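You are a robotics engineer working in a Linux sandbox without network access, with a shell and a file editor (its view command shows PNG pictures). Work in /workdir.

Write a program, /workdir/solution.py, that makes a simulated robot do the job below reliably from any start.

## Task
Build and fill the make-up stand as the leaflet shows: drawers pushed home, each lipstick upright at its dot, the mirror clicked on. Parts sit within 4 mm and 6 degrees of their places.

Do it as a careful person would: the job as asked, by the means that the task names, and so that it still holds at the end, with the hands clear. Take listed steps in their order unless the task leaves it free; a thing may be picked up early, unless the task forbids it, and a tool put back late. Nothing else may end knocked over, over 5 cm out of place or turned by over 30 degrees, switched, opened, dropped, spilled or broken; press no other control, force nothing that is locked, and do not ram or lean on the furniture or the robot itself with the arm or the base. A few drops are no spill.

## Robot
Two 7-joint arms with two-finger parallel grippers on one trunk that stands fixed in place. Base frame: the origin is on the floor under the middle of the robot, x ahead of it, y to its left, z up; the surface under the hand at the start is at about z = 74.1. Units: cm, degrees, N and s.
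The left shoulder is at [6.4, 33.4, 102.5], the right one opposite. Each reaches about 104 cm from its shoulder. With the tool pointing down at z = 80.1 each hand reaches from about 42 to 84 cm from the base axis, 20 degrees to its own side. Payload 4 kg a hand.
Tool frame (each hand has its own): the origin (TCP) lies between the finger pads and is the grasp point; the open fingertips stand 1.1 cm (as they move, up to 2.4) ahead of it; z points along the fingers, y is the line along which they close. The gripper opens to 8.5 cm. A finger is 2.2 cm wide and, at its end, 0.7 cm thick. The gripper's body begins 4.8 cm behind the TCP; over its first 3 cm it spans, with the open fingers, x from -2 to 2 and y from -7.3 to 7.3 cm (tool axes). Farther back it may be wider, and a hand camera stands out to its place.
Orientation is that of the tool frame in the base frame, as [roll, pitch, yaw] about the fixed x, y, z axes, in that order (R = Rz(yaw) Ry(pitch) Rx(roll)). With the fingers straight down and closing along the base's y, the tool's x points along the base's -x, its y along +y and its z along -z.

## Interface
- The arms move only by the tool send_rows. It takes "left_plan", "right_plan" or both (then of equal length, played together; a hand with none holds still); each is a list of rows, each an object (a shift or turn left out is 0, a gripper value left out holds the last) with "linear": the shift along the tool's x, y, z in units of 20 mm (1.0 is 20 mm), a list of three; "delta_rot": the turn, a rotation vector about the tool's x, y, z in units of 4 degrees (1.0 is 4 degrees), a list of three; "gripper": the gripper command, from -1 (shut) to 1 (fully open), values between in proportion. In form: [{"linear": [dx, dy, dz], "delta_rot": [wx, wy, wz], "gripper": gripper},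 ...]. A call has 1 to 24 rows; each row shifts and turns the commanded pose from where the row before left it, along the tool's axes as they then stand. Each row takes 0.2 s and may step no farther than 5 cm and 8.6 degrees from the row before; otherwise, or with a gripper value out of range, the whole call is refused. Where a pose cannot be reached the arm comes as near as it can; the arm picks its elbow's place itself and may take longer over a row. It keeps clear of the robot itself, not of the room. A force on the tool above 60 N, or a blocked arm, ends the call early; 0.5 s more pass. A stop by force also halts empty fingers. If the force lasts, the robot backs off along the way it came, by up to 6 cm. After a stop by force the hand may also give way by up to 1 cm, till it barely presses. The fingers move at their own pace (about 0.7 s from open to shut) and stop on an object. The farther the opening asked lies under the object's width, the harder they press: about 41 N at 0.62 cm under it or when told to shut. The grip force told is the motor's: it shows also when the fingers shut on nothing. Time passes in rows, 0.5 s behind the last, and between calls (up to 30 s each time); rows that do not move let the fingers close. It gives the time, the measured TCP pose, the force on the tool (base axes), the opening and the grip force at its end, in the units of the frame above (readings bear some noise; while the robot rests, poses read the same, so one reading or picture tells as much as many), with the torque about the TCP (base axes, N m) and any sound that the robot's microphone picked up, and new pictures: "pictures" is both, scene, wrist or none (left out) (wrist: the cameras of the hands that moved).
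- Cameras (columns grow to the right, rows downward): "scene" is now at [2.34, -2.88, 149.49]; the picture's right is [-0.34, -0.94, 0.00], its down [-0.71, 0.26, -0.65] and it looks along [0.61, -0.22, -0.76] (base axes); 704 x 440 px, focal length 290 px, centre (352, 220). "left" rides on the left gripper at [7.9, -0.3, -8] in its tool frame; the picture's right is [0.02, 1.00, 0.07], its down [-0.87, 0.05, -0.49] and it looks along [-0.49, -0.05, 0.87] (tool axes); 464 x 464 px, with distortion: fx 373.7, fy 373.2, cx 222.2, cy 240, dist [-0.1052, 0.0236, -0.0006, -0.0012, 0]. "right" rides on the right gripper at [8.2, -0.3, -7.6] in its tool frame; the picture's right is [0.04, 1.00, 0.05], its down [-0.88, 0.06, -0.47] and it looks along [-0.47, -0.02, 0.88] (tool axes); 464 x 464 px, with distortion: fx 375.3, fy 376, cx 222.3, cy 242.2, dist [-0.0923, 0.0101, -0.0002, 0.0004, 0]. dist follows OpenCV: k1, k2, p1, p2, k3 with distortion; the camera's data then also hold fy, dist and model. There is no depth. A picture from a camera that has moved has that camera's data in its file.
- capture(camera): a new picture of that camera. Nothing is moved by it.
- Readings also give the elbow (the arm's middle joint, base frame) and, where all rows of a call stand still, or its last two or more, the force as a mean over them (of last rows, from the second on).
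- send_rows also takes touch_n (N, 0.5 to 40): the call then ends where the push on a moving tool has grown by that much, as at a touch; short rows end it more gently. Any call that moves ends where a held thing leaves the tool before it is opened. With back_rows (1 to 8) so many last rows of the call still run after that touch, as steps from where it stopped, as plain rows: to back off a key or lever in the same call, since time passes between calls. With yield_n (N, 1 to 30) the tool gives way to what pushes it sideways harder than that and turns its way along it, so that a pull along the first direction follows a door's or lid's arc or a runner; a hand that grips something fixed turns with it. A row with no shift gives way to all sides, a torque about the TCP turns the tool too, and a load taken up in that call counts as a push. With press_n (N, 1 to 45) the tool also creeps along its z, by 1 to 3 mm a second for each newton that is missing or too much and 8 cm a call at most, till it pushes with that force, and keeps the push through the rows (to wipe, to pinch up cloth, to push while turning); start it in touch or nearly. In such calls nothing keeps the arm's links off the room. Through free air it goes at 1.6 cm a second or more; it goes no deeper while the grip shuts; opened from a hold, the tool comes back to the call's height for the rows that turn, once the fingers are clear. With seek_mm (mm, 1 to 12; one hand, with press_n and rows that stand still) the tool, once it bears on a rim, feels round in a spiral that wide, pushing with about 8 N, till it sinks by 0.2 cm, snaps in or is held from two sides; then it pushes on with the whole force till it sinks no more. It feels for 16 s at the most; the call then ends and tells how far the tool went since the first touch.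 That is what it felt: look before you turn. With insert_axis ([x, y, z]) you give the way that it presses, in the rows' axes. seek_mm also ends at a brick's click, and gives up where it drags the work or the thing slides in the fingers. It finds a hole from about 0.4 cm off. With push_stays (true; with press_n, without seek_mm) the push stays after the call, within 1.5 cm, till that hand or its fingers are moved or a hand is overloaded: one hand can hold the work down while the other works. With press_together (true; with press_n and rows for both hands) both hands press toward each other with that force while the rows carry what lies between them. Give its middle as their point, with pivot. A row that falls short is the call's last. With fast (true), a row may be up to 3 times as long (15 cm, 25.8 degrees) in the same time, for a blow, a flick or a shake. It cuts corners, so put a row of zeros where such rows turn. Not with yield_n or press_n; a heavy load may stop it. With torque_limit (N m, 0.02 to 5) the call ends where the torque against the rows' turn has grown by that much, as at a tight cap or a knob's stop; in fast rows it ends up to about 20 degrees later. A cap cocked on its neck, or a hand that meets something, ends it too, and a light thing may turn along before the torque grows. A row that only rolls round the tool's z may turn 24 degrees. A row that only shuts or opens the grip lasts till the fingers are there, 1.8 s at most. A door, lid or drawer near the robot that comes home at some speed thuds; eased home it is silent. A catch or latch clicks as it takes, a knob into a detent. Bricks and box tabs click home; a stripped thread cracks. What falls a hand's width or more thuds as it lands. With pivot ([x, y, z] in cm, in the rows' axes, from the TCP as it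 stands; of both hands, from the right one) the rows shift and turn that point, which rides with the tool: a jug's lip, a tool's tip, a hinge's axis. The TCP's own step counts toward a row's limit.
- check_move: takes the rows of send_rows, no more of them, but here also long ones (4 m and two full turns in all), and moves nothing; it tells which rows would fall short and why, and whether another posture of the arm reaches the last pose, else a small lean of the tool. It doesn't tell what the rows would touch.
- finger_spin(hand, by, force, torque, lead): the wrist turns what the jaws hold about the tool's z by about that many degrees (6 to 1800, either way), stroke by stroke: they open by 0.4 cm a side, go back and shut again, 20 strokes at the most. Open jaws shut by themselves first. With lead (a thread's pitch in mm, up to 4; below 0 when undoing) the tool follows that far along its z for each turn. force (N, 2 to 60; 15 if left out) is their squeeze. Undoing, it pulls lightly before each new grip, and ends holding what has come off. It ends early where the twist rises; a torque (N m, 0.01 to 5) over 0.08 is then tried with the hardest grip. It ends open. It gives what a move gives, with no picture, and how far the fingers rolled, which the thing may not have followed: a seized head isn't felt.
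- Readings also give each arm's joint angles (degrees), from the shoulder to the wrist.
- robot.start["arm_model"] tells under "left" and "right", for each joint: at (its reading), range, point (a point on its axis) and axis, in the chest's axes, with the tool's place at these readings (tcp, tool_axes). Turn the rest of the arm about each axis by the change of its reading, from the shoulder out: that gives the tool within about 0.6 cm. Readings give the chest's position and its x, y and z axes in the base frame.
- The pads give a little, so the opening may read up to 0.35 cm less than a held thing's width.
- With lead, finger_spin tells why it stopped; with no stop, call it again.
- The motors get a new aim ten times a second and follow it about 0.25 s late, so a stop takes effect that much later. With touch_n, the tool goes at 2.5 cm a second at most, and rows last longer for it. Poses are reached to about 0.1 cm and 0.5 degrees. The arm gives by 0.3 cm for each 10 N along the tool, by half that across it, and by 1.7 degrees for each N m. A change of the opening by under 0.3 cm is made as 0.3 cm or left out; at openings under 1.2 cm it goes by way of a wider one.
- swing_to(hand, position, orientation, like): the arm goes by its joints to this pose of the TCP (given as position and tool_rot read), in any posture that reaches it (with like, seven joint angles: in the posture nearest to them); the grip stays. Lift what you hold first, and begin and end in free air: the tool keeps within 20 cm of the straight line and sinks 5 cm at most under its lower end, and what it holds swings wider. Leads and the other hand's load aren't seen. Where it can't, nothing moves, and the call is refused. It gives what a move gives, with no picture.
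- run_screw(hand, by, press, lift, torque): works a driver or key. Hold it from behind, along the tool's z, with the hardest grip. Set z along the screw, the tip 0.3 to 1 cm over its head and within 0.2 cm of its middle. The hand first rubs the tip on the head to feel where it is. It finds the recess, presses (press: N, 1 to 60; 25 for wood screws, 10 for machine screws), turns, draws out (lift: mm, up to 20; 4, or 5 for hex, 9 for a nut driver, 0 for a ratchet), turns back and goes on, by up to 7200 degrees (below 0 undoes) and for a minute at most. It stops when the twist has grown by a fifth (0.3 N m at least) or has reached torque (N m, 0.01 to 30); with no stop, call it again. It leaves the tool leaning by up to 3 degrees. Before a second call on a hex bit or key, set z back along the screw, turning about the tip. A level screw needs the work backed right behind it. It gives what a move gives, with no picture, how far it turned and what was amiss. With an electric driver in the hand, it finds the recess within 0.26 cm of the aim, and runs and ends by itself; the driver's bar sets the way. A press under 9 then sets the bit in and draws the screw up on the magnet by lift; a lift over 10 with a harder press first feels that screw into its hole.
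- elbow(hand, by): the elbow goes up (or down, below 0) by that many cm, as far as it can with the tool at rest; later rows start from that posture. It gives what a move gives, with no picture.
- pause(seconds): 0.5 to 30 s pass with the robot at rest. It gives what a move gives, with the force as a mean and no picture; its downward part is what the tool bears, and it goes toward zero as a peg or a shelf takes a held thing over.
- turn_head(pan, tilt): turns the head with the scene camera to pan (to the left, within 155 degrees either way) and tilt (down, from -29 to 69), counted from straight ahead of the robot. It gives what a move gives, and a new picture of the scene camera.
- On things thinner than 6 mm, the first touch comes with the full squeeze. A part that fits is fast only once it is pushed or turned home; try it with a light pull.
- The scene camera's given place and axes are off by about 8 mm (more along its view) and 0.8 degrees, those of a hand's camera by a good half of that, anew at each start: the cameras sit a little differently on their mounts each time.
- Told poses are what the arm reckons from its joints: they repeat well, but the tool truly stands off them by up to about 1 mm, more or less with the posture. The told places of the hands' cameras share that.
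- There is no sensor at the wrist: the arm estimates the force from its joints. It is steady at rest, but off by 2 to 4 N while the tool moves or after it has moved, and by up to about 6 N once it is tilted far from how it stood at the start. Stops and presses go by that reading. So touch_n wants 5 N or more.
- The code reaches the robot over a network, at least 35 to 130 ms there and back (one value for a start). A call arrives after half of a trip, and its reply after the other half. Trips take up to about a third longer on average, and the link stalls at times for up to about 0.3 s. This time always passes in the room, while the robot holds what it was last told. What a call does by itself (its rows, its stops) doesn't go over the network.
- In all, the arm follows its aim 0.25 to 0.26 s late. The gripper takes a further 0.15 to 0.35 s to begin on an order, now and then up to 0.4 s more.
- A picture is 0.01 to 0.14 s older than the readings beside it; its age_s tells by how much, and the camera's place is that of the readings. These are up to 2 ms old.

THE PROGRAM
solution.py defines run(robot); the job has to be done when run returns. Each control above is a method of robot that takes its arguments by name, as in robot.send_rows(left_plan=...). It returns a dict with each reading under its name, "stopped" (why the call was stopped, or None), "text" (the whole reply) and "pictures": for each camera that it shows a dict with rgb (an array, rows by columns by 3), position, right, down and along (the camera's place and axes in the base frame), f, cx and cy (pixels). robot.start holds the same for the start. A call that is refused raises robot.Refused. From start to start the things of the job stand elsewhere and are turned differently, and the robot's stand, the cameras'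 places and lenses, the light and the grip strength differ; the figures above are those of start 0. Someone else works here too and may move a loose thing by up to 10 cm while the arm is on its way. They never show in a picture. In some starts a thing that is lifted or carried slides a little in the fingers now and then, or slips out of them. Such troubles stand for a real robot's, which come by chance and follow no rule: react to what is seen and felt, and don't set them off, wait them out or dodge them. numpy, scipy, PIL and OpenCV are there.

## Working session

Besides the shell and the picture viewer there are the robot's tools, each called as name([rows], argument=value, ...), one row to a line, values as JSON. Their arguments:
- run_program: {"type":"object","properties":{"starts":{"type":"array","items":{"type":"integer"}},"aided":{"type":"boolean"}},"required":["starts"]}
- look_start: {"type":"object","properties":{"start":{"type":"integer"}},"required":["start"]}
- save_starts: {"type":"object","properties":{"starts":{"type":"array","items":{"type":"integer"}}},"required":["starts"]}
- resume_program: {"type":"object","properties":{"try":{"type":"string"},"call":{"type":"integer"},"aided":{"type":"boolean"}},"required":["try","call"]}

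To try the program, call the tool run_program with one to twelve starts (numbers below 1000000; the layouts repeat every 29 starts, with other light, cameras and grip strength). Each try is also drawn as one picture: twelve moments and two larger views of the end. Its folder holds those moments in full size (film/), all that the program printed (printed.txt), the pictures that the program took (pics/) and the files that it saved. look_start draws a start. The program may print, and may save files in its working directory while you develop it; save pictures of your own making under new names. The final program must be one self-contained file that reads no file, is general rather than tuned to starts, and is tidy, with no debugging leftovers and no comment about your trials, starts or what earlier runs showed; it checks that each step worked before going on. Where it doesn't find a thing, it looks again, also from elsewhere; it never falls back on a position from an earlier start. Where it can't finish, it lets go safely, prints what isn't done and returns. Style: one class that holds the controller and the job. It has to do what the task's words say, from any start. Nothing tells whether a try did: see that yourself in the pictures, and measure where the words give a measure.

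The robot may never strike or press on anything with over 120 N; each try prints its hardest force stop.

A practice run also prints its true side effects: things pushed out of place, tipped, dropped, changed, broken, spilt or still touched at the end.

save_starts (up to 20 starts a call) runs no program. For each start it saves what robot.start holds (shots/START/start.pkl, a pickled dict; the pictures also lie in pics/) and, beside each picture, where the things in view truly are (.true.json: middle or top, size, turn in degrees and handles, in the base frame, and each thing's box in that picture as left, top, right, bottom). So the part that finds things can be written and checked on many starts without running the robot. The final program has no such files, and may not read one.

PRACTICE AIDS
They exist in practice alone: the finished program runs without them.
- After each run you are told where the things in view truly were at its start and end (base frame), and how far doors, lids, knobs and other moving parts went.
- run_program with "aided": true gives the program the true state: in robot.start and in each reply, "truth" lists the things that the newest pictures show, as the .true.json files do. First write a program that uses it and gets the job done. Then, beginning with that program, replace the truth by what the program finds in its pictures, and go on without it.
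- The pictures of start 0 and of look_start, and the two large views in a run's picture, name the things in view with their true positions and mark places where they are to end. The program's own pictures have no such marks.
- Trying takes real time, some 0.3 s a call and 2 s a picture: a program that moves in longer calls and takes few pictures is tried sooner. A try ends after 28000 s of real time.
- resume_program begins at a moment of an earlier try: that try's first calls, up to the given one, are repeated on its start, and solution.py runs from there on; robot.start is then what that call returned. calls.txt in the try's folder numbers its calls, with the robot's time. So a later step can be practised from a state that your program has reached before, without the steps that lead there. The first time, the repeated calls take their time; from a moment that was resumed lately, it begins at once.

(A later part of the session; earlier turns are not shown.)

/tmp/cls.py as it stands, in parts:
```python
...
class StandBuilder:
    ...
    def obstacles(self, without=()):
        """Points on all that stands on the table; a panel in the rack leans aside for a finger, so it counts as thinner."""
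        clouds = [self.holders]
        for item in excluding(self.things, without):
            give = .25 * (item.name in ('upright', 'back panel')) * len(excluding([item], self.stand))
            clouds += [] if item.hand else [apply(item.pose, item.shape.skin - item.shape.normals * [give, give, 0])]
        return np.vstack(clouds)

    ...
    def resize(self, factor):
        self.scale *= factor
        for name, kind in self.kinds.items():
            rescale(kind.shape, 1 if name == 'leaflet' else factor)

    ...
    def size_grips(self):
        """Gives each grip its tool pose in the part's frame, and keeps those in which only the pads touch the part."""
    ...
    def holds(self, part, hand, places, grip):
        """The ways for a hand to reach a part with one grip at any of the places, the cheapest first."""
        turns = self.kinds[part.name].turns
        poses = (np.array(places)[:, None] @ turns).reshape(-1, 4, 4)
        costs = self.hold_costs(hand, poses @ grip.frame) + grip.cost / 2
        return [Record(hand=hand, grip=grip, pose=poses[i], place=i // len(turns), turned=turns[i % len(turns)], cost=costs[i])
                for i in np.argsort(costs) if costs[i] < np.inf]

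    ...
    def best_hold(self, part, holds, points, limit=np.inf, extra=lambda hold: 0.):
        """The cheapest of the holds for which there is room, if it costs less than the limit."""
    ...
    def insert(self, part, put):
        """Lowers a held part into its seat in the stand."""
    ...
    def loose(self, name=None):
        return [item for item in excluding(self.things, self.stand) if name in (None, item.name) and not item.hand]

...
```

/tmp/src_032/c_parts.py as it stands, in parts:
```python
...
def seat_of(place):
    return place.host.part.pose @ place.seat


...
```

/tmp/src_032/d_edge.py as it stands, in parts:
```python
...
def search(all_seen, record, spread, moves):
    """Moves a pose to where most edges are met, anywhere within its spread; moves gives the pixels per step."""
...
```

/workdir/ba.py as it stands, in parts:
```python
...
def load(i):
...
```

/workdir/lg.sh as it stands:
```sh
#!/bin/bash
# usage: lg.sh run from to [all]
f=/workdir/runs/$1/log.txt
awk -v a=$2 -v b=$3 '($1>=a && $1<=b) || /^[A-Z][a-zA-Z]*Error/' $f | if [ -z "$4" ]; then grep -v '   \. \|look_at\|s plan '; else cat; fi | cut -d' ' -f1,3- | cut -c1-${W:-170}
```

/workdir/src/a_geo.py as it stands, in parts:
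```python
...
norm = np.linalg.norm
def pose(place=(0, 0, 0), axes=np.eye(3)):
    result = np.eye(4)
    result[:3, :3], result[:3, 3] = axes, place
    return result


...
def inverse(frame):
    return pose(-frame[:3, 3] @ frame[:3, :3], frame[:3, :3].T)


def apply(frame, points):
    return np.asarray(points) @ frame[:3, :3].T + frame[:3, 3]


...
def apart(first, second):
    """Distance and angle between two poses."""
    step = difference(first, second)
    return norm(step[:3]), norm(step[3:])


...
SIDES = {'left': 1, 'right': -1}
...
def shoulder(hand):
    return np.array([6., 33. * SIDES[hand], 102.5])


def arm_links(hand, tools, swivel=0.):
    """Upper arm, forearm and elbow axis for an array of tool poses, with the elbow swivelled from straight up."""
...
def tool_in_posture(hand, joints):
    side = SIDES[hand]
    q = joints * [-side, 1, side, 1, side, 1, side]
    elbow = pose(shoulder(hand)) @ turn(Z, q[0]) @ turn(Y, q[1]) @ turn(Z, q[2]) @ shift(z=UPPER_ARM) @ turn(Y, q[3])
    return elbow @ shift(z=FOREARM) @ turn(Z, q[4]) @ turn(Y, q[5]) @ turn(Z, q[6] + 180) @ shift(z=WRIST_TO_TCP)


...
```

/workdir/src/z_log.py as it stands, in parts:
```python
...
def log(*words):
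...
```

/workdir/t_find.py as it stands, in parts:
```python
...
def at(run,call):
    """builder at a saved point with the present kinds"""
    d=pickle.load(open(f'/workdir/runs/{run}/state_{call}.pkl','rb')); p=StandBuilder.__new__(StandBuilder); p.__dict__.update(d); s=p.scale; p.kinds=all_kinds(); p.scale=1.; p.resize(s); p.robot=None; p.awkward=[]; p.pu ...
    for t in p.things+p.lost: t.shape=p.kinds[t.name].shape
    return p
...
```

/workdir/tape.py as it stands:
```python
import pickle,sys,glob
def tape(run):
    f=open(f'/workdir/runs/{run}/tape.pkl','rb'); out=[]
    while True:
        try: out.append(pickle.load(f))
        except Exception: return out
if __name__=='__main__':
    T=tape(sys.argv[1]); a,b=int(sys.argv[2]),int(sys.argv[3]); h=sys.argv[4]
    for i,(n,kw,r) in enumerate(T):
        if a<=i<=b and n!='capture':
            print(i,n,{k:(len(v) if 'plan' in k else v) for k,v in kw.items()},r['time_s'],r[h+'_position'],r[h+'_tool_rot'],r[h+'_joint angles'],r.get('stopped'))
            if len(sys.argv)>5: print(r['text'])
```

```bash
cd /workdir && for r in 038_start53 038_start44; do for k in $(grep -n "MISHAP.*\(left the tool\|met some\)" runs/$r/log.txt | cut -d: -f1); do echo "== $r"; head -$k runs/$r/log.txt | grep CHOSEN | tail -1 | cut -c1-160; sed -n "$((k-3)),$((k-1))p" runs/$r/log.txt | cut -c1-170; tail -n +$k runs/$r/log.txt | head -90| grep -m1 REFOUND; done; done; tail -n +1050 runs/038_start53/log.txt | grep -v "   \. \|look_at\|still" | cut -c1-150 | head -40
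```

```text
== 038_start53
138 284s CHOSEN upright left [0 -4.6 5.2] 0 8.81 1.40 left [0 -4.6 5.2] 0 1.72 3.10 meet None cost 10.54
143 289s    . l 6 [61.53 60.93 84.16] err [0.03 0 0.11] 0.30 F [0.5 0.6 1.1] open 1.40  
144 291s    . l 4 [61.57 60.94 81.58] err [0.06 0.02 1.73] 0.30 F [1.1 -1.1 1.9] open 1.40 {'touch_n': 9} stopped in row 3 (left hand): touch; the commanded pose now lies
145 292s    . l 4 [61.47 60.88 86.9] err [-0.03 -0.05 0.05] 0.29 F [0.3 -0.3 1.4] open 1.40  
== 038_start53
205 367s CHOSEN back panel left [2.5 0 4.4] 0 1.73 3.00 left [2.5 0 4.4] 0 2.47 3.00 meet None cost 4.20
212 375s    . l 2 [60.02 62.16 79.25] err [0.04 -0.02 0.08] 0.49 F [1.2 0.1 3.2] open 0.56  
213 377s    . l 5 [59.99 62.11 82.28] err [0.01 -0.07 0.11] 0.49 F [0.4 1 0.9] open 0.00  
214 377s    . l 7 [60.01 62.11 82.53] err [0.03 -0.07 -5.64] 10.39 F [0.3 0.4 0.7] open 0.00  stopped in row 1 (left hand): the held thing left the tool
256 426s REFOUND back panel [58.39 61.07 73.73 0.2 0 35.3]
== 038_start53
256 427s CHOSEN back panel left [-5 0 4.4] 0 3.52 3.00 left [-5 0 4.4] 0 3.00 3.00 meet None cost 6.52
264 439s    . l 5 [54.67 58.42 82.24] err [0.05 0.04 0.01] 0.32 F [0.1 0.5 -1.1] open 0.56  
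266 443s    . r 16 [44.13 -44.04 107.9] err [0.13 -0.04 -0.1] 0.30 F [1.9 0.8 -0.3] open 8.47  
268 446s    . l 18 [58.93 30.15 88.26] err [8.37 22.55 6.28] 14.09 F [0.3 0 2.6] open 0.00  stopped in row 10 (left hand): the held thing left the tool
308 488s REFOUND back panel [61.85 44.5 73.6 85.1 0.1 17.1]
== 038_start53
308 490s CHOSEN back panel left [-8 0 3.27] 15 40.06 8.40 right [-5 0 4.4] -10 2.02 3.00 meet [61.26 1.73 90.99 -52.3 -14.3 -156.9] cost 65.56
313 496s    . l 6 [68.19 43.85 79.65] err [0 0.06 0.04] 0.26 F [1.5 1.7 2.6] open 8.50  
314 497s    . l 4 [69.28 43.82 75.6] err [0.02 0.04 0.05] 0.26 F [0.8 0.4 3.3] open 8.50 {'touch_n': 9} 
315 499s    . l 2 [69.53 43.91 76.51] err [0.27 0.13 0.96] 0.65 F [2.2 0.8 3.9] open 0.00  stopped in row 1 (left hand): the held thing left the tool
366 553s REFOUND drawer [63.69 31.24 73.35 0 0.1 -80.2]
== 038_start53
513 773s CHOSEN drawer left [0 -7.9 3.1] 0 5.62 3.80 left [0 -7.9 3.1] 0 7.67 3.80 meet None cost 13.29
521 783s    . l 5 [56.6 30.12 80.72] err [0.14 0.1 0.1] 0.11 F [-0.5 0.4 1.6] open 1.47  
523 787s    . r 18 [44.21 -44.13 107.94] err [0.21 -0.13 -0.06] 0.46 F [1.6 1.9 0.4] open 8.50  
525 788s    . l 17 [56.79 30.46 86.76] err [-1.31 -4.99 7.06] 88.43 F [-1.4 0.4 1.5] open 0.00  stopped in row 3 (left hand): the held thing left the tool
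569 830s REFOUND drawer [61.96 31.44 73.35 -0.1 -0.1 -77]
== 038_start53
908 1373s CHOSEN mirror left [0 0 6.7] 10 1.91 3.50 left [0 0 6.7] 10 1.73 3.50 meet None cost 3.64
916 1382s    . l 5 [39.78 40.67 84.76] err [0.13 -0.02 0.09] 0.41 F [0.9 -1.6 1.9] open 1.12  
918 1386s    . r 18 [44.07 -44.03 108.04] err [0.07 -0.03 0.04] 0.44 F [1.5 0.5 -0.1] open 3.57  
920 1387s    . l 22 [41.11 39.62 97.97] err [-13.47 29.64 0.07] 131.58 F [-0.7 1.3 1.9] open 0.00  stopped in row 5 (left hand): the held thing left the tool heard: thud
996 1471s REFOUND mirror [97.45 71.84 73.66 24.5 2.6 -121.2]
== 038_start44
192 403s CHOSEN deck right [0 5.2 3.1] 15 3.54 4.60 right [0 5.2 3.1] 15 3.97 4.60 meet None cost 7.51
198 413s    . r 5 [75.58 -58.81 81.97] err [0.08 0.02 -0.03] 0.20 F [0 0.9 0.5] open 4.60  
199 415s    . r 4 [76.75 -58.76 78.71] err [0.16 -0.03 0.76] 0.30 F [-0.1 0.5 0.9] open 4.60 {'touch_n': 9} stopped in row 4 (right hand): touch; the commanded pose now l
200 416s    . r 5 [74.74 -58.84 84.71] err [-0.03 0.05 0.01] 0.29 F [0.3 1 0.1] open 4.60  
243 463s REFOUND deck [73.48 -68.2 73.72 -0.2 -0.1 -86]
== 038_start44
689 1262s CHOSEN post right [0 0 5.4] 0 2.46 3.50 right [0 0 5.4] 0 1.53 3.50 meet None cost 3.99
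700 1284s    . r 58 [40.67 -45.07 85.82] err [0.06 0.02 0] 0.18 F [1.4 -0.3 -0.9] open 1.12  
702 1289s    . l 21 [43.96 43.89 107.98] err [-0.04 -0.11 -0.02] 0.41 F [-0.1 0.6 -2.4] open 3.48  
704 1291s    . r 19 [58.15 -30.62 104.11] err [-5.7 -23.69 12.08] 6.84 F [0.3 -0.6 0] open 0.00  stopped in row 10 (right hand): the held thing left the tool heard: thud
743 1327s REFOUND post [54.08 -36.25 73.69 0.5 0.3 -1.1]
973 1448s likeliest mirror 0.10 19 [29.99 22.08 76.1]
996 1471s likeliest mirror 0.40 19 [97.45 71.84 73.66]
996 1471s REFOUND mirror [97.45 71.84 73.66 24.5 2.6 -121.2]
996 1471s POINT 19
996 1471s plan mirror None
996 1471s plan mirror None
996 1471s MISHAP no hand can bring the mirror to its place work>advance>plan_step
996 1471s POINT mishap
1030 1500s measure deck 0.74 [0.01 -0.03 -0.02 0.01 0.03 0.02] [-0.03 -0.02 -0.02 0.01 0.01 -0.01] [-0.01 0 0.01 0.01 -0.05 -0.03] [0.02 -0.02 -0.01 0
1032 1503s ELBOW left [-16 61 36 50 -61 42 4] [-29 59 0 50 -19 32 -14]
1035 1506s measure mirror 0.32 [0.1 0.33 0 0.16 -0.53 0.16] [-0.01 0 0 0 -0.02 0]
1038 1508s ELBOW left [19 59 46 68 6 24 17] [-2 54 0 67 70 40 -21]
1043 1514s likeliest mirror 0.33 19 [94.07 71.58 76.69]
1047 1521s likeliest mirror 0.31 19 [99.09 73.81 74.36]
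1050 1524s ELBOW left [-56 79 -47 40 -9 38 24] [-43 71 0 43 -67 48 45]
1052 1530s likeliest mirror 0.27 19 [95.89 72.07 74.1]
1074 1554s likeliest mirror 0.27 19 [98.24 70.62 73.27]
1076 1559s ELBOW left [-41 62 -23 55 -8 24 19] [-32 59 0 55 -45 29 41]
1079 1565s likeliest mirror 0.28 19 [97.66 68.42 74.72]
1101 1590s likeliest mirror 0.29 19 [97.78 68.25 74.91]
1105 1596s MISHAP the mirror is nowhere to be seen take_stock>find_again>find
1105 1596s POINT mishap
1109 1600s SWING right [30 17 63 88 -15 84 34]
1138 1623s measure deck 0.75 [0.01 -0.06 -0.06 -0.03 0.02 0.01] [-0.04 -0.04 -0.02 0.01 -0.04 0.01] [-0.04 -0.04 -0.02 0.02 -0.05 0.01] [0 -0.02 0.02 
1146 1632s measure drawer 0.80 [0.01 0.03 0.03 -0.31 -0.27 0.12] [-0.02 0 0 0 -0.02 -0.01]
1151 1637s ELBOW left [-54 70 -37 43 -9 40 -14] [-43 66 0 44 -53 48 3]
1156 1643s likeliest mirror 0.29 19 [96.3 72.32 74.88]
1160 1650s likeliest mirror 0.29 19 [94.57 72.08 74.43]
1164 1657s likeliest mirror 0.24 19 [95.48 73 72.49]
1186 1681s likeliest mirror 0.26 19 [96.63 70.41 74.04]
1192 1693s likeliest mirror 0.26 19 [95.72 73.06 72.17]
1214 1718s likeliest mirror 0.25 19 [97.2 72.17 73.91]
1218 1724s MISHAP the mirror is nowhere to be seen take_stock>find_again>find
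1218 1724s POINT mishap
```

```bash
cd /workdir && cat t_find.py | head -30; for r in 28 29 32 35 39 44; do echo == $r; grep "DROPPED\|REFOUND\|MISHAP\|CHOSEN.*meet \[" runs/038_start$r/log.txt | cut -c1-200 | head -14; done
```

```text
import dev
from dev import *
def at(run,call):
    """builder at a saved point with the present kinds"""
    d=pickle.load(open(f'/workdir/runs/{run}/state_{call}.pkl','rb')); p=StandBuilder.__new__(StandBuilder); p.__dict__.update(d); s=p.scale; p.kinds=all_kinds(); p.scale=1.; p.resize(s); p.robot=None; p.awkward=[]; p.pushes=[]
    for t in p.things+p.lost: t.shape=p.kinds[t.name].shape
    return p
def views(p,run,a,b): return [v for v in tape_views(p,run,b) if v.call>a]
== 28
300 548s MISHAP the drawer is not where it was work>advance>approach
355 603s REFOUND drawer [64.21 34.44 74.8 0 0 -102.9]
364 614s REFOUND powder brush [49.16 -4.04 75.26 -3.8 -4.4 0.1]
422 706s DROPPED onyx lipstick [61.55 -3.82 85.86 9.8 0.5 89.8]
422 706s MISHAP the onyx lipstick has slipped out of the fingers work>advance>carry_out>fetch>lift>check_held
475 757s REFOUND onyx lipstick [66.74 -4.12 75.74 90.6 1.2 88.1]
609 930s CHOSEN onyx lipstick right [0 0 1.8] -105 19.83 4.20 left [0 0 5.3] -10 0.82 4.20 meet [56.54 -2.57 92.49 -14 55.4 84.1] cost 47.03
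775 1223s DROPPED post [48.94 -22.99 84.58 8 -0.5 92.7]
775 1223s MISHAP the post has slipped out of the fingers work>advance>carry_out>fetch>lift>check_held
822 1270s REFOUND post [49.72 -17.73 78.13 89.2 1.2 171.2]
== 29
115 211s MISHAP the post is nowhere to be seen work>survey>find
480 796s DROPPED onyx lipstick [53.93 -28.23 83.28 15.2 0.3 0.1]
480 796s MISHAP the onyx lipstick has slipped out of the fingers work>advance>carry_out>fetch>lift>check_held
529 842s REFOUND onyx lipstick [51.62 -27.73 75.01 90.1 0 79.4]
538 851s REFOUND coral lipstick [64.67 -24.09 75 89.5 0 83.6]
666 1022s MISHAP no hand can bring the coral lipstick to its place work>advance>plan_step
698 1054s MISHAP no hand can bring the coral lipstick to its place work>advance>plan_step
730 1086s MISHAP no hand can bring the coral lipstick to its place work>advance>plan_step
762 1118s MISHAP no hand can bring the coral lipstick to its place work>advance>plan_step
== 32
348 618s DROPPED plum lipstick [63.46 -41.02 84.2 14.3 -0.1 -75.1]
348 618s MISHAP the plum lipstick has slipped out of the fingers work>advance>carry_out>fetch>lift>check_held
427 707s REFOUND plum lipstick [81.03 -51.03 74.86 89 0 150.5]
437 717s REFOUND coral lipstick [69.29 -28.41 74.87 89.7 -0.6 -164.2]
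559 889s MISHAP no hand can bring the plum lipstick to its place work>advance>plan_step
592 922s MISHAP no hand can bring the plum lipstick to its place work>advance>plan_step
625 957s MISHAP no hand can bring the plum lipstick to its place work>advance>plan_step
657 990s MISHAP no hand can bring the plum lipstick to its place work>advance>plan_step
== 35
56 151s DROPPED upright [59.78 52.69 86.62 -0.2 -15 99.8]
56 151s MISHAP the upright has slipped out of the fingers work>advance>carry_out>fetch>lift>check_held
105 208s REFOUND upright [60.22 50.29 74.04 -0.1 21.1 100.7]
115 221s REFOUND back panel [54.52 73.12 74.25 85.7 0 7.6]
219 433s MISHAP the upright is not where it was work>advance>approach
270 488s REFOUND upright [60.92 47.99 74.3 1.7 62.6 101]
280 500s MISHAP the fingers met something on their way to the upright work>advance>carry_out>fetch>grasp
323 549s MISHAP the fingers met something on their way to the upright work>advance>carry_out>fetch>grasp
379 617s MISHAP no hand can bring the upright to its place work>advance>plan_step
== 39
130 294s CHOSEN back panel left [8 0 5.5] -10 3.41 3.00 right [5 0 5.5] 10 2.90 3.00 meet [56 -1.36 89.13 0 0 90] cost 32.29
188 379s DROPPED deck [77.56 -54.1 83.96 -0.3 4.9 95.8]
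188 379s MISHAP the deck has slipped out of the fingers work>advance>carry_out>fetch>lift>check_held
234 433s REFOUND deck [77.31 -54.31 74.93 -0.2 0 96.4]
379 682s DROPPED cocoa lipstick [45.46 -61.63 81.35 19.4 0.6 15.1]
379 682s MISHAP the cocoa lipstick has slipped out of the fingers work>advance>carry_out>fetch>lift>check_held
425 728s REFOUND cocoa lipstick [45.26 -59.32 75.75 89.2 0 -172.5]
543 880s CHOSEN cocoa lipstick right [0 0 1.8] -105 21.00 4.20 left [0 0 5.3] 20 5.22 4.20 meet [49.07 -2.54 92.65 -27.6 54.6 78.6] cost 50.94
654 1103s MISHAP the left arm cannot get there work>advance>carry_out>insert>travel
655 1104s MISHAP stopped in row 2 (left hand): the arm was blocked (hand on something outside) take_stock>park>play
701 1190s MISHAP the left arm cannot get there work>advance>carry_out>insert>travel
744 1263s MISHAP the left arm cannot get there take_stock>lay_down>set_down>travel
== 44
200 416s MISHAP the fingers met something on their way to the deck work>advance>carry_out>fetch>grasp
243 463s REFOUND deck [73.48 -68.2 73.72 -0.2 -0.1 -86]
289 532s DROPPED drawer [84.98 -2.16 85.03 1.3 13.1 -126.5]
289 532s MISHAP the drawer has slipped out of the fingers work>advance>carry_out>fetch>lift>check_held
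328 571s REFOUND drawer [83.85 2.48 73.7 0.2 -0.1 -99.4]
704 1291s MISHAP stopped in row 10 (right hand): the held thing left the tool work>advance>carry_out>insert>travel>play
743 1327s REFOUND post [54.08 -36.25 73.69 0.5 0.3 -1.1]
783 1392s DROPPED mirror [56.16 10.45 83.46 9.8 0.2 61.6]
783 1392s MISHAP the mirror has slipped out of the fingers work>advance>carry_out>fetch>lift>check_held
823 1429s REFOUND mirror [56.69 10.18 73.69 -0.4 0.5 63.2]
```

```bash
cd /workdir && cat > /tmp/g.py <<'E'
import sys; sys.path.insert(0,'/workdir')
from t_find import *
for run,call,name in (('038_start29',666,'coral lipstick'),('038_start32',559,'plum lipstick')):
    p=at(run,call); p.size_grips(); part=p.loose(name)[0]; place=[q for q in p.places if q.name==name][0]; pts=p.obstacles([part])
    log(run,part.pose,p.height,p.base.pose,apply(inverse(p.base.pose),apply(part.pose,[(0,0,0),(0,0,7)])))
    for tag,poses in (('take',[part.pose]),('put',[seat_of(place)])):
        for hand in SIDES:
            o=[]
            for g in p.kinds[name].grips:
                H=p.holds(part,hand,poses,g); b=p.best_hold(part,H,pts)
                if b or H and tag=='take' and abs(g.lean)>55: o.append(f'{g.point[2]:.0f}/{g.lean}:{len(H)}:{b and round(b.cost)}')
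            print(tag,hand,*o)
E
python /tmp/g.py; W=150 ./lg.sh 038_start44 192 200;  W=150 ./lg.sh 038_start28 295 366 | grep -i "powder\|drawer"; python - <<'E'
import cv2,numpy as np,glob
a=[cv2.imread(f) for f in glob.glob('runs/038_start44/fit_019[3-9]_deck.jpg')+glob.glob('runs/038_start28/fit_03[45]*_powder.jpg')]
cv2.imwrite('v/a.jpg',cv2.resize(np.hstack(a),None,fx=.6,fy=.6,interpolation=cv2.INTER_AREA))
E
```

```text
0 1s 038_start29 [64.67 -24.09 75 89.5 0 83.6] 74.08 [53.33 -13.89 74.07 -0.3 0.1 -171.6] [-9.74 11.73 0.98 -16.51 13.52 1.04]
take left 2/-90:2:None 5/-105:3:None 2/-105:4:None 5/-120:3:None 2/-120:3:None 2/90:1:None 5/105:2:None 2/105:4:None 5/120:3:None 2/120:3:None
take right 5/-90:7:17 2/-90:8:None 5/-105:9:None 2/-105:9:None 5/-75:3:None 2/-75:6:None 5/-120:8:None 2/-120:9:None 5/90:6:27 2/90:8:None 5/75:1:None 2/75:5:None 5/105:9:None 2/105:9:None 5/120:8:None 2/120:9:None
put left 5/-60:10:20 5/-50:10:17 5/-40:10:15 5/-30:12:11 5/-20:13:4 5/-10:14:2 5/0:22:6 5/10:14:3 5/20:13:4 5/30:12:11 5/40:10:15 5/50:10:16 5/60:10:18 5/-60:10:26 5/60:10:24
put right 5/-60:11:21 5/-50:13:16 5/-40:15:13 5/-30:20:12 5/-20:23:4 5/-10:23:3 5/0:24:2 5/10:24:3 5/20:24:4 5/30:23:13 5/40:15:14 5/50:13:16 5/60:12:19 5/-60:10:27 5/60:12:25
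0 4s 038_start32 [81.03 -51.03 74.86 89 0 150.5] 73.96 [57.44 6.08 74.13 0 0.1 -100.3] [51.96 33.46 0.85 45.35 35.75 0.96]
take left
take right 5/-60:2:None 5/60:1:None 5/-90:3:None 2/-90:3:None 5/-105:2:None 2/-105:3:None 5/-75:3:None 2/-75:3:None 5/-120:4:None 2/-120:4:None 5/-60:2:None 2/-60:3:None 5/90:3:None 2/90:3:None 5/75:2:None 2/75:2:None 5/105:2:None 2/105:3:None 5/60:1:None 2/60:2:None 5/120:4:None 2/120:4:None
put left 5/-60:12:25 5/-50:12:23 5/-40:13:25 5/-30:18:12 5/-20:22:3 5/-10:23:1 5/0:23:1 5/10:24:1 5/20:24:3 5/30:18:11 5/40:13:27 5/50:12:24 5/60:12:24 5/-60:12:33 5/60:12:30
put right 5/-60:11:21 5/-50:10:18 5/-40:12:16 5/-30:15:11 5/-20:17:3 5/-10:22:1 5/0:23:0 5/10:23:3 5/20:17:5 5/30:15:12 5/40:12:14 5/50:10:15 5/60:11:17 5/-60:11:27 5/60:11:23
192 measure back panel 0.92 [-0.04 0.08 0.21 0.55 0.55 -0.36] base 0.71 [0.02 0.01 0.05 0.07 -0.15 -0.14] [0.02 0.1 -0.04 -0.03 -0.04 -0.03]
192 PLACED back panel [-0.02 -0.04 0 -0.24 -0.03 -0.4]
192 POINT 5
192 CHOSEN deck right [0 5.2 3.1] 15 3.54 4.60 right [0 5.2 3.1] 15 3.97 4.60 meet None cost 7.51
197 measure deck 0.73 [0 0 0 0.02 0 0]
200 MISHAP the fingers met something on their way to the deck work>advance>carry_out>fetch>grasp
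200 POINT mishap
300 measure drawer 0.16 [-0.35 0.02 -0.01 0.07 -0.07 0.16] [0.02 -0.03 -0.01 0.05 0.03 0] [0.01 -0.01 0.01 0.02 0.02 -0.01] [-0.01 -0.01 -0.01 0.05 -0
300 MISHAP the drawer is not where it was work>advance>approach
332 still drawer 0.51 66.53 [0.03 0.06 -0.02 0.03 0.22 -0.45]
338 measure drawer 0.62 [0.05 0.07 0.01 1.13 0.17 -0.37] [0 0 0 0 0 0]
338 still drawer 0.06 1211.52 [-0.01 0.29 -0.01 0.16 0.09 0.71]
344 measure drawer 0.06 [-0.38 -0.63 0.02 0.81 -0.92 -1.35] [0.04 0 0.01 0 0.06 0.01]
344 still powder brush 0.26 112.44 [0.2 -0.1 -0.01 0.58 -0.22 0]
350 measure powder brush 0.20 [-0.41 -0.53 -0.01 0.54 -0.29 0] [0 0 0 0 0 0]
350 still powder brush 0.66 48.38 [0.15 -0.05 0.03 -0.39 -0.74 0]
355 likeliest drawer 0.70 6 [64.21 34.44 74.8]
355 REFOUND drawer [64.21 34.44 74.8 0 0 -102.9]
364 likeliest powder brush 0.65 1 [49.16 -4.04 75.26]
364 REFOUND powder brush [49.16 -4.04 75.26 -3.8 -4.4 0.1]
364 CHOSEN drawer left [-2.4 -5.8 4] -10 6.03 2.80 left [-2.4 -5.8 4] -10 14.75 1.10 meet None cost 20.78
```

View /workdir/v/a.jpg

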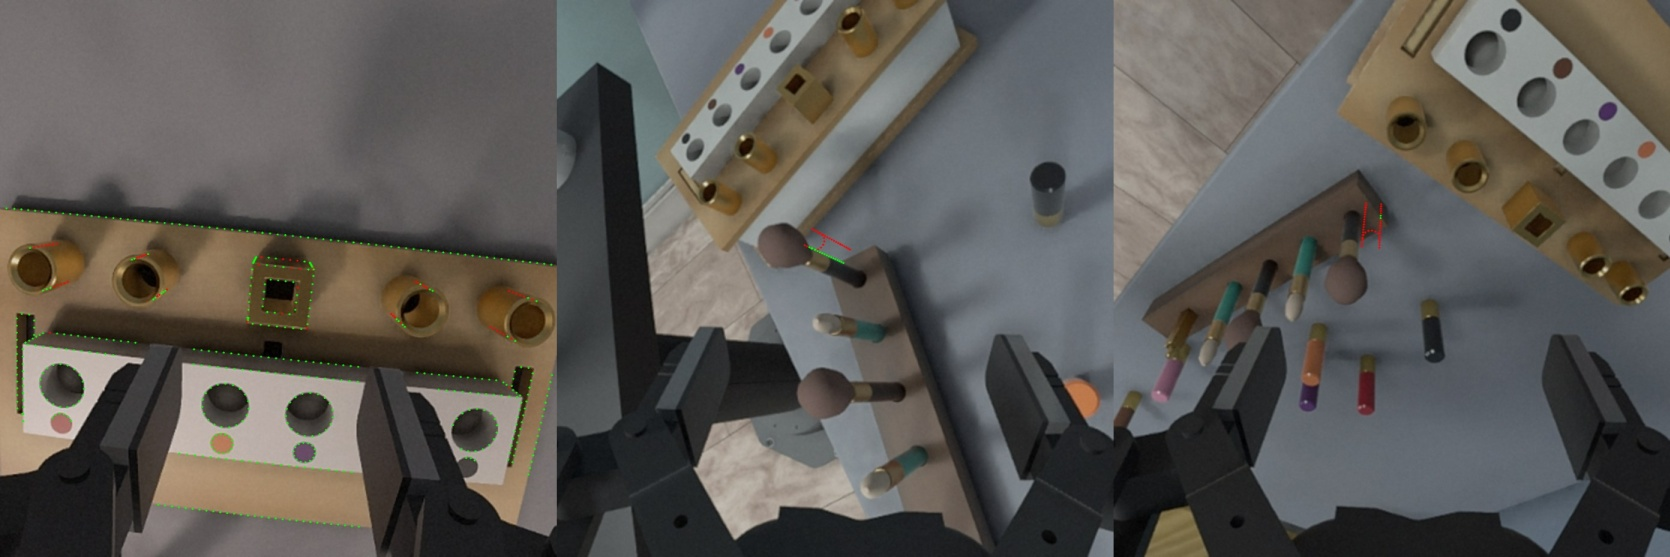

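```bash
cd /workdir && grep "brush\|post" runs/038_start28/log.txt | grep -v " plan " | head -16 | cut -c1-130; grep "   \. " runs/038_start28/log.txt | awk '$1<300' | python -c "
import sys,re
for l in sys.stdin:
    F=[float(x) for x in re.search(r'F \[(.*?)\]',l).group(1).split()]
    if sum(x*x for x in F)>45: print(l[:150].rstrip())"; grep "CHOSEN\|DRAG\|travel fault" runs/038_start28/log.txt | awk '$1<300' | cut -c1-190
```

```text
51 101s likeliest powder brush 0.53 19 [49.11 -1.31 75.2]
51 107s likeliest powder brush 0.31 19 [49.64 -9.71 75.11]
57 121s likeliest powder brush 0.28 19 [49.2 -12.29 75.03]
59 129s likeliest powder brush 0.34 19 [49.15 -12.25 75.09]
81 152s likeliest powder brush 0.38 19 [49.2 -12.28 75.13]
87 167s likeliest powder brush 0.43 19 [49.14 -12.24 75.2]
87 170s likeliest shadow brush 0.55 1 [49.66 -16.76 75.23]
87 175s likeliest shadow brush 0.39 19 [49.29 -8.19 75.22]
89 183s likeliest shadow brush 0.41 19 [49.29 -8.18 75.21]
91 191s likeliest shadow brush 0.43 19 [49.28 -8.18 75.2]
91 194s likeliest post 0.61 1 [49.98 -22.91 75.19]
344 588s still powder brush 0.26 112.44 [0.2 -0.1 -0.01 0.58 -0.22 0]
350 596s measure powder brush 0.20 [-0.41 -0.53 -0.01 0.54 -0.29 0] [0 0 0 0 0 0]
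350 596s still powder brush 0.66 48.38 [0.15 -0.05 0.03 -0.39 -0.74 0]
350 596s still shadow brush 0.69 60.55 [0 -0.01 0.03 -0.13 0.26 0]
350 596s still shadow brush 0.65 89.34 [-0.01 -0.08 0 -0.26 0.39 0]
45 84s    . r 17 [47.24 -6.18 89.63] err [0.33 0.02 0.83] 1.61 F [0.2 -1.6 16.4] open 8.48
91 215s CHOSEN upright left [0 0 5.2] 0 0.39 3.20 left [0 0 5.2] 0 1.09 3.20 meet None cost 1.48
121 276s CHOSEN upright left [0 4.6 5.2] 0 6.73 1.50 left [0 4.6 5.2] 0 1.84 3.20 meet None cost 8.57
145 312s CHOSEN upright left [0 0 5.2] 0 2.00 2.20 left [0 0 5.2] 0 0.25 3.20 meet None cost 2.25
169 349s CHOSEN back panel left [-2.5 0 4.4] 0 1.00 3.00 left [-2.5 0 4.4] 0 2.88 3.00 meet None cost 3.88
198 392s CHOSEN deck left [0 5.2 3.1] 45 10.08 4.60 left [0 5.2 3.1] 45 12.36 4.60 meet None cost 22.44
232 442s CHOSEN drawer left [0 -7.9 3.1] 0 4.57 3.80 left [0 -7.9 3.1] 0 9.29 3.80 meet None cost 13.87
278 522s CHOSEN drawer left [-5.15 -3.5 4] 0 5.83 2.80 left [-5.15 -3.5 4] 0 12.02 1.80 meet None cost 17.86
```

```bash
cd /workdir && cp -r src /tmp/src_038 && cat dry.py && cat > /tmp/g.py <<'E'
import sys; sys.path.insert(0,'/workdir')
from dev import *
def T_(r,h): return pose(r[h+'_position'],Rotation.from_euler('xyz',r[h+'_tool_rot'],degrees=True).as_matrix())
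def sw(r,h):
    t=T_(r,h); e=np.array(r[h+'_elbow'])-shoulder(h); return min(range(-90,91),key=lambda s:norm(arm_links(h,t[None],s)[0][0]-e))
for run in sys.argv[1:]:
    f=open(f'{run}/tape.pkl','rb'); o=[]; fk=[]
    while True:
        try: n,kw,r=pickle.load(f)
        except EOFError: break
        if n=='elbow': h=kw['hand']; o.append(f"{sw(prev,h)}>{sw(r,h)}({r['time_s']-prev['time_s']:.1f}s)"); fk.append(apart(T_(r,h),tool_in_posture(h,np.array(r[h+'_joint angles']))))
        if 'left_position' in r: prev=r
    print(*o[:9],np.max(fk,0).round(2) if fk else '')
E
python /tmp/g.py runs/038_start{39,53,28}
```

```text
import sys,os; os.environ['OMP_NUM_THREADS']=os.environ['OPENBLAS_NUM_THREADS']='1'
import dev
from dev import *
class Dry(StandBuilder):
    def picture(self,hand):
        return Record(told=self.tool(hand)@self.mounts[hand].told,name=hand)
    def lower(self,*a): r=super().lower(*a); self.state["stopped"]="touch"; return r
    def approach(self,part,hold): b=part.pose; super().approach(part,hold); part.pose=b; return True
    def measure(self,views,items,spreads,*a,**k):
        for t in items:
            if not t.hand and getattr(t,'place',None) and t.name!='drawer':
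                S=min(seat_of(t.place)@self.kinds[t.name].turns,key=lambda f:apart(f,t.pose)[1])
                if apart(S,t.pose)[0]<.5: t.pose=S
        if len(views)<2 and len(items)>1: self.blind.append(items[0].name)
        return [1.]*len(items)
    def grasp(self,part,hold): self.w=hold.grip.width; super().grasp(part,hold); self.w=0; self.grasps+=1
    def best_guess(self,*a): pass
    def read_dots(self): self.dots_read=True
    def inspect_stand(self,*a): pass
class Fake:
    class Refused(Exception): pass
    def __init__(self,p): self.p=p; self.rows=0
    def check_move(self,**kw): return dict(text='')
    def elbow(self,**kw): return self.p.state
    def send_rows(self,**kw):
        p=self.p; s=dict(p.state,stopped=None,text='',heard='snap'); LOG.calls+=1
        for h in SIDES:
            if h+'_plan' in kw:
                T=p.tool(h)
                for r in kw[h+'_plan']:
                    st=np.r_[np.array(r['linear'])*2,np.array(r['delta_rot'])*4]; assert norm(st[:3])<5 and norm(st[3:])<8.6,st
                    T=nudged(T,st); self.rows+=1
                    if 'gripper' in r: s[h+'_opening']=max((r['gripper']+1)/2*8.5,p.w if r['gripper']==-1 else 0)
                s[h+'_position']=T[:3,3]; s[h+'_tool_rot']=Rotation.from_matrix(T[:3,:3]).as_euler('xyz',degrees=True); s[h+'_joint angles']=posture(h,[T])[0]
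        return s
def one(i):
    LOG.file=open(f'/workdir/w/dry{i}.txt','w'); LOG.calls=0; LOG.t0=t0=time.time(); dev.log_point=lambda s,*w: log('POINT',*w); dev.log_play=lambda *a:0; dev.sightings=lambda *a:0; dev.support=lambda *a:(1,99)
    p=ready(f'/workdir/w/{i}.pkl'); p.__class__=Dry; p.robot=Fake(p); p.w=0; p.grasps=0; p.blind=[]; p.state=dict(p.state)
    for h,side in SIDES.items():
        p.parks[h]=shift(44,side*max(44,side*p.base.pose[1,3]+42),108)@FINGERS_DOWN; T=p.aims[h]=p.parks[h].copy()
        p.state.update({h+'_position':T[:3,3],h+'_tool_rot':Rotation.from_matrix(T[:3,:3]).as_euler('xyz',degrees=True),h+'_joint angles':posture(h,[T])[0]})
    err=''
    try: p.work()
    except Exception as e: err=repr(e)+' in '+'>'.join(f.name for f in traceback.extract_tb(e.__traceback__)[2:]); log(traceback.format_exc()); pickle.dump({k:v for k,v in p.__dict__.items() if k!='robot'},open(f'/workdir/w/fail{i}.pkl','wb'))
    L=open(LOG.file.name).read().split('\n'); C=[l.split() for l in L if 'CHOSEN' in l]
    hard=[f"{w[3]}{float(w[-1]):.0f}{'' if w[-3]=='None' else 'H'}" for w in C if float(w[-1])>24]
    faults=[round(float(l.split()[5]),1) for l in L if 'travel fault' in l and float(l.split()[5])>4]
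    return f"{i}: {len(p.stand)-1}/19 grasps {p.grasps} drags {sum('DRAG' in l for l in L)} rows {p.robot.rows} {time.time()-t0:.0f}s {' '.join(hard)} faults {faults} {'blind '+str(p.blind) if p.blind else ''} {err}"
if __name__=='__main__':
    import multiprocessing as mp
    ids=sys.argv[1:] or sorted((os.path.basename(f)[:-4] for f in glob.glob('/workdir/w/[0-9]*.pkl')),key=int)
    with mp.Pool(2) as P:
        for r in P.imap(one,ids): print(r,flush=True)
-33>-14(1.8s) 17>12(1.2s) 20>3(1.8s) -36>-8(2.1s) 36>14(2.4s) -38>-7(2.5s) 56>18(2.2s) 33>9(2.0s) [0.53 0.14]
24>11(1.8s) 25>15(1.7s) 34>9(2.6s) 31>14(2.0s) -70>-9(4.4s) 19>16(1.3s) -29>-13(1.6s) -38>-15(2.5s) 48>22(2.3s) [0.72 0.15]
25>5(1.9s) 38>2(4.3s) -38>-9(2.1s) -45>-14(2.4s) [0.48 0.1 ]
```

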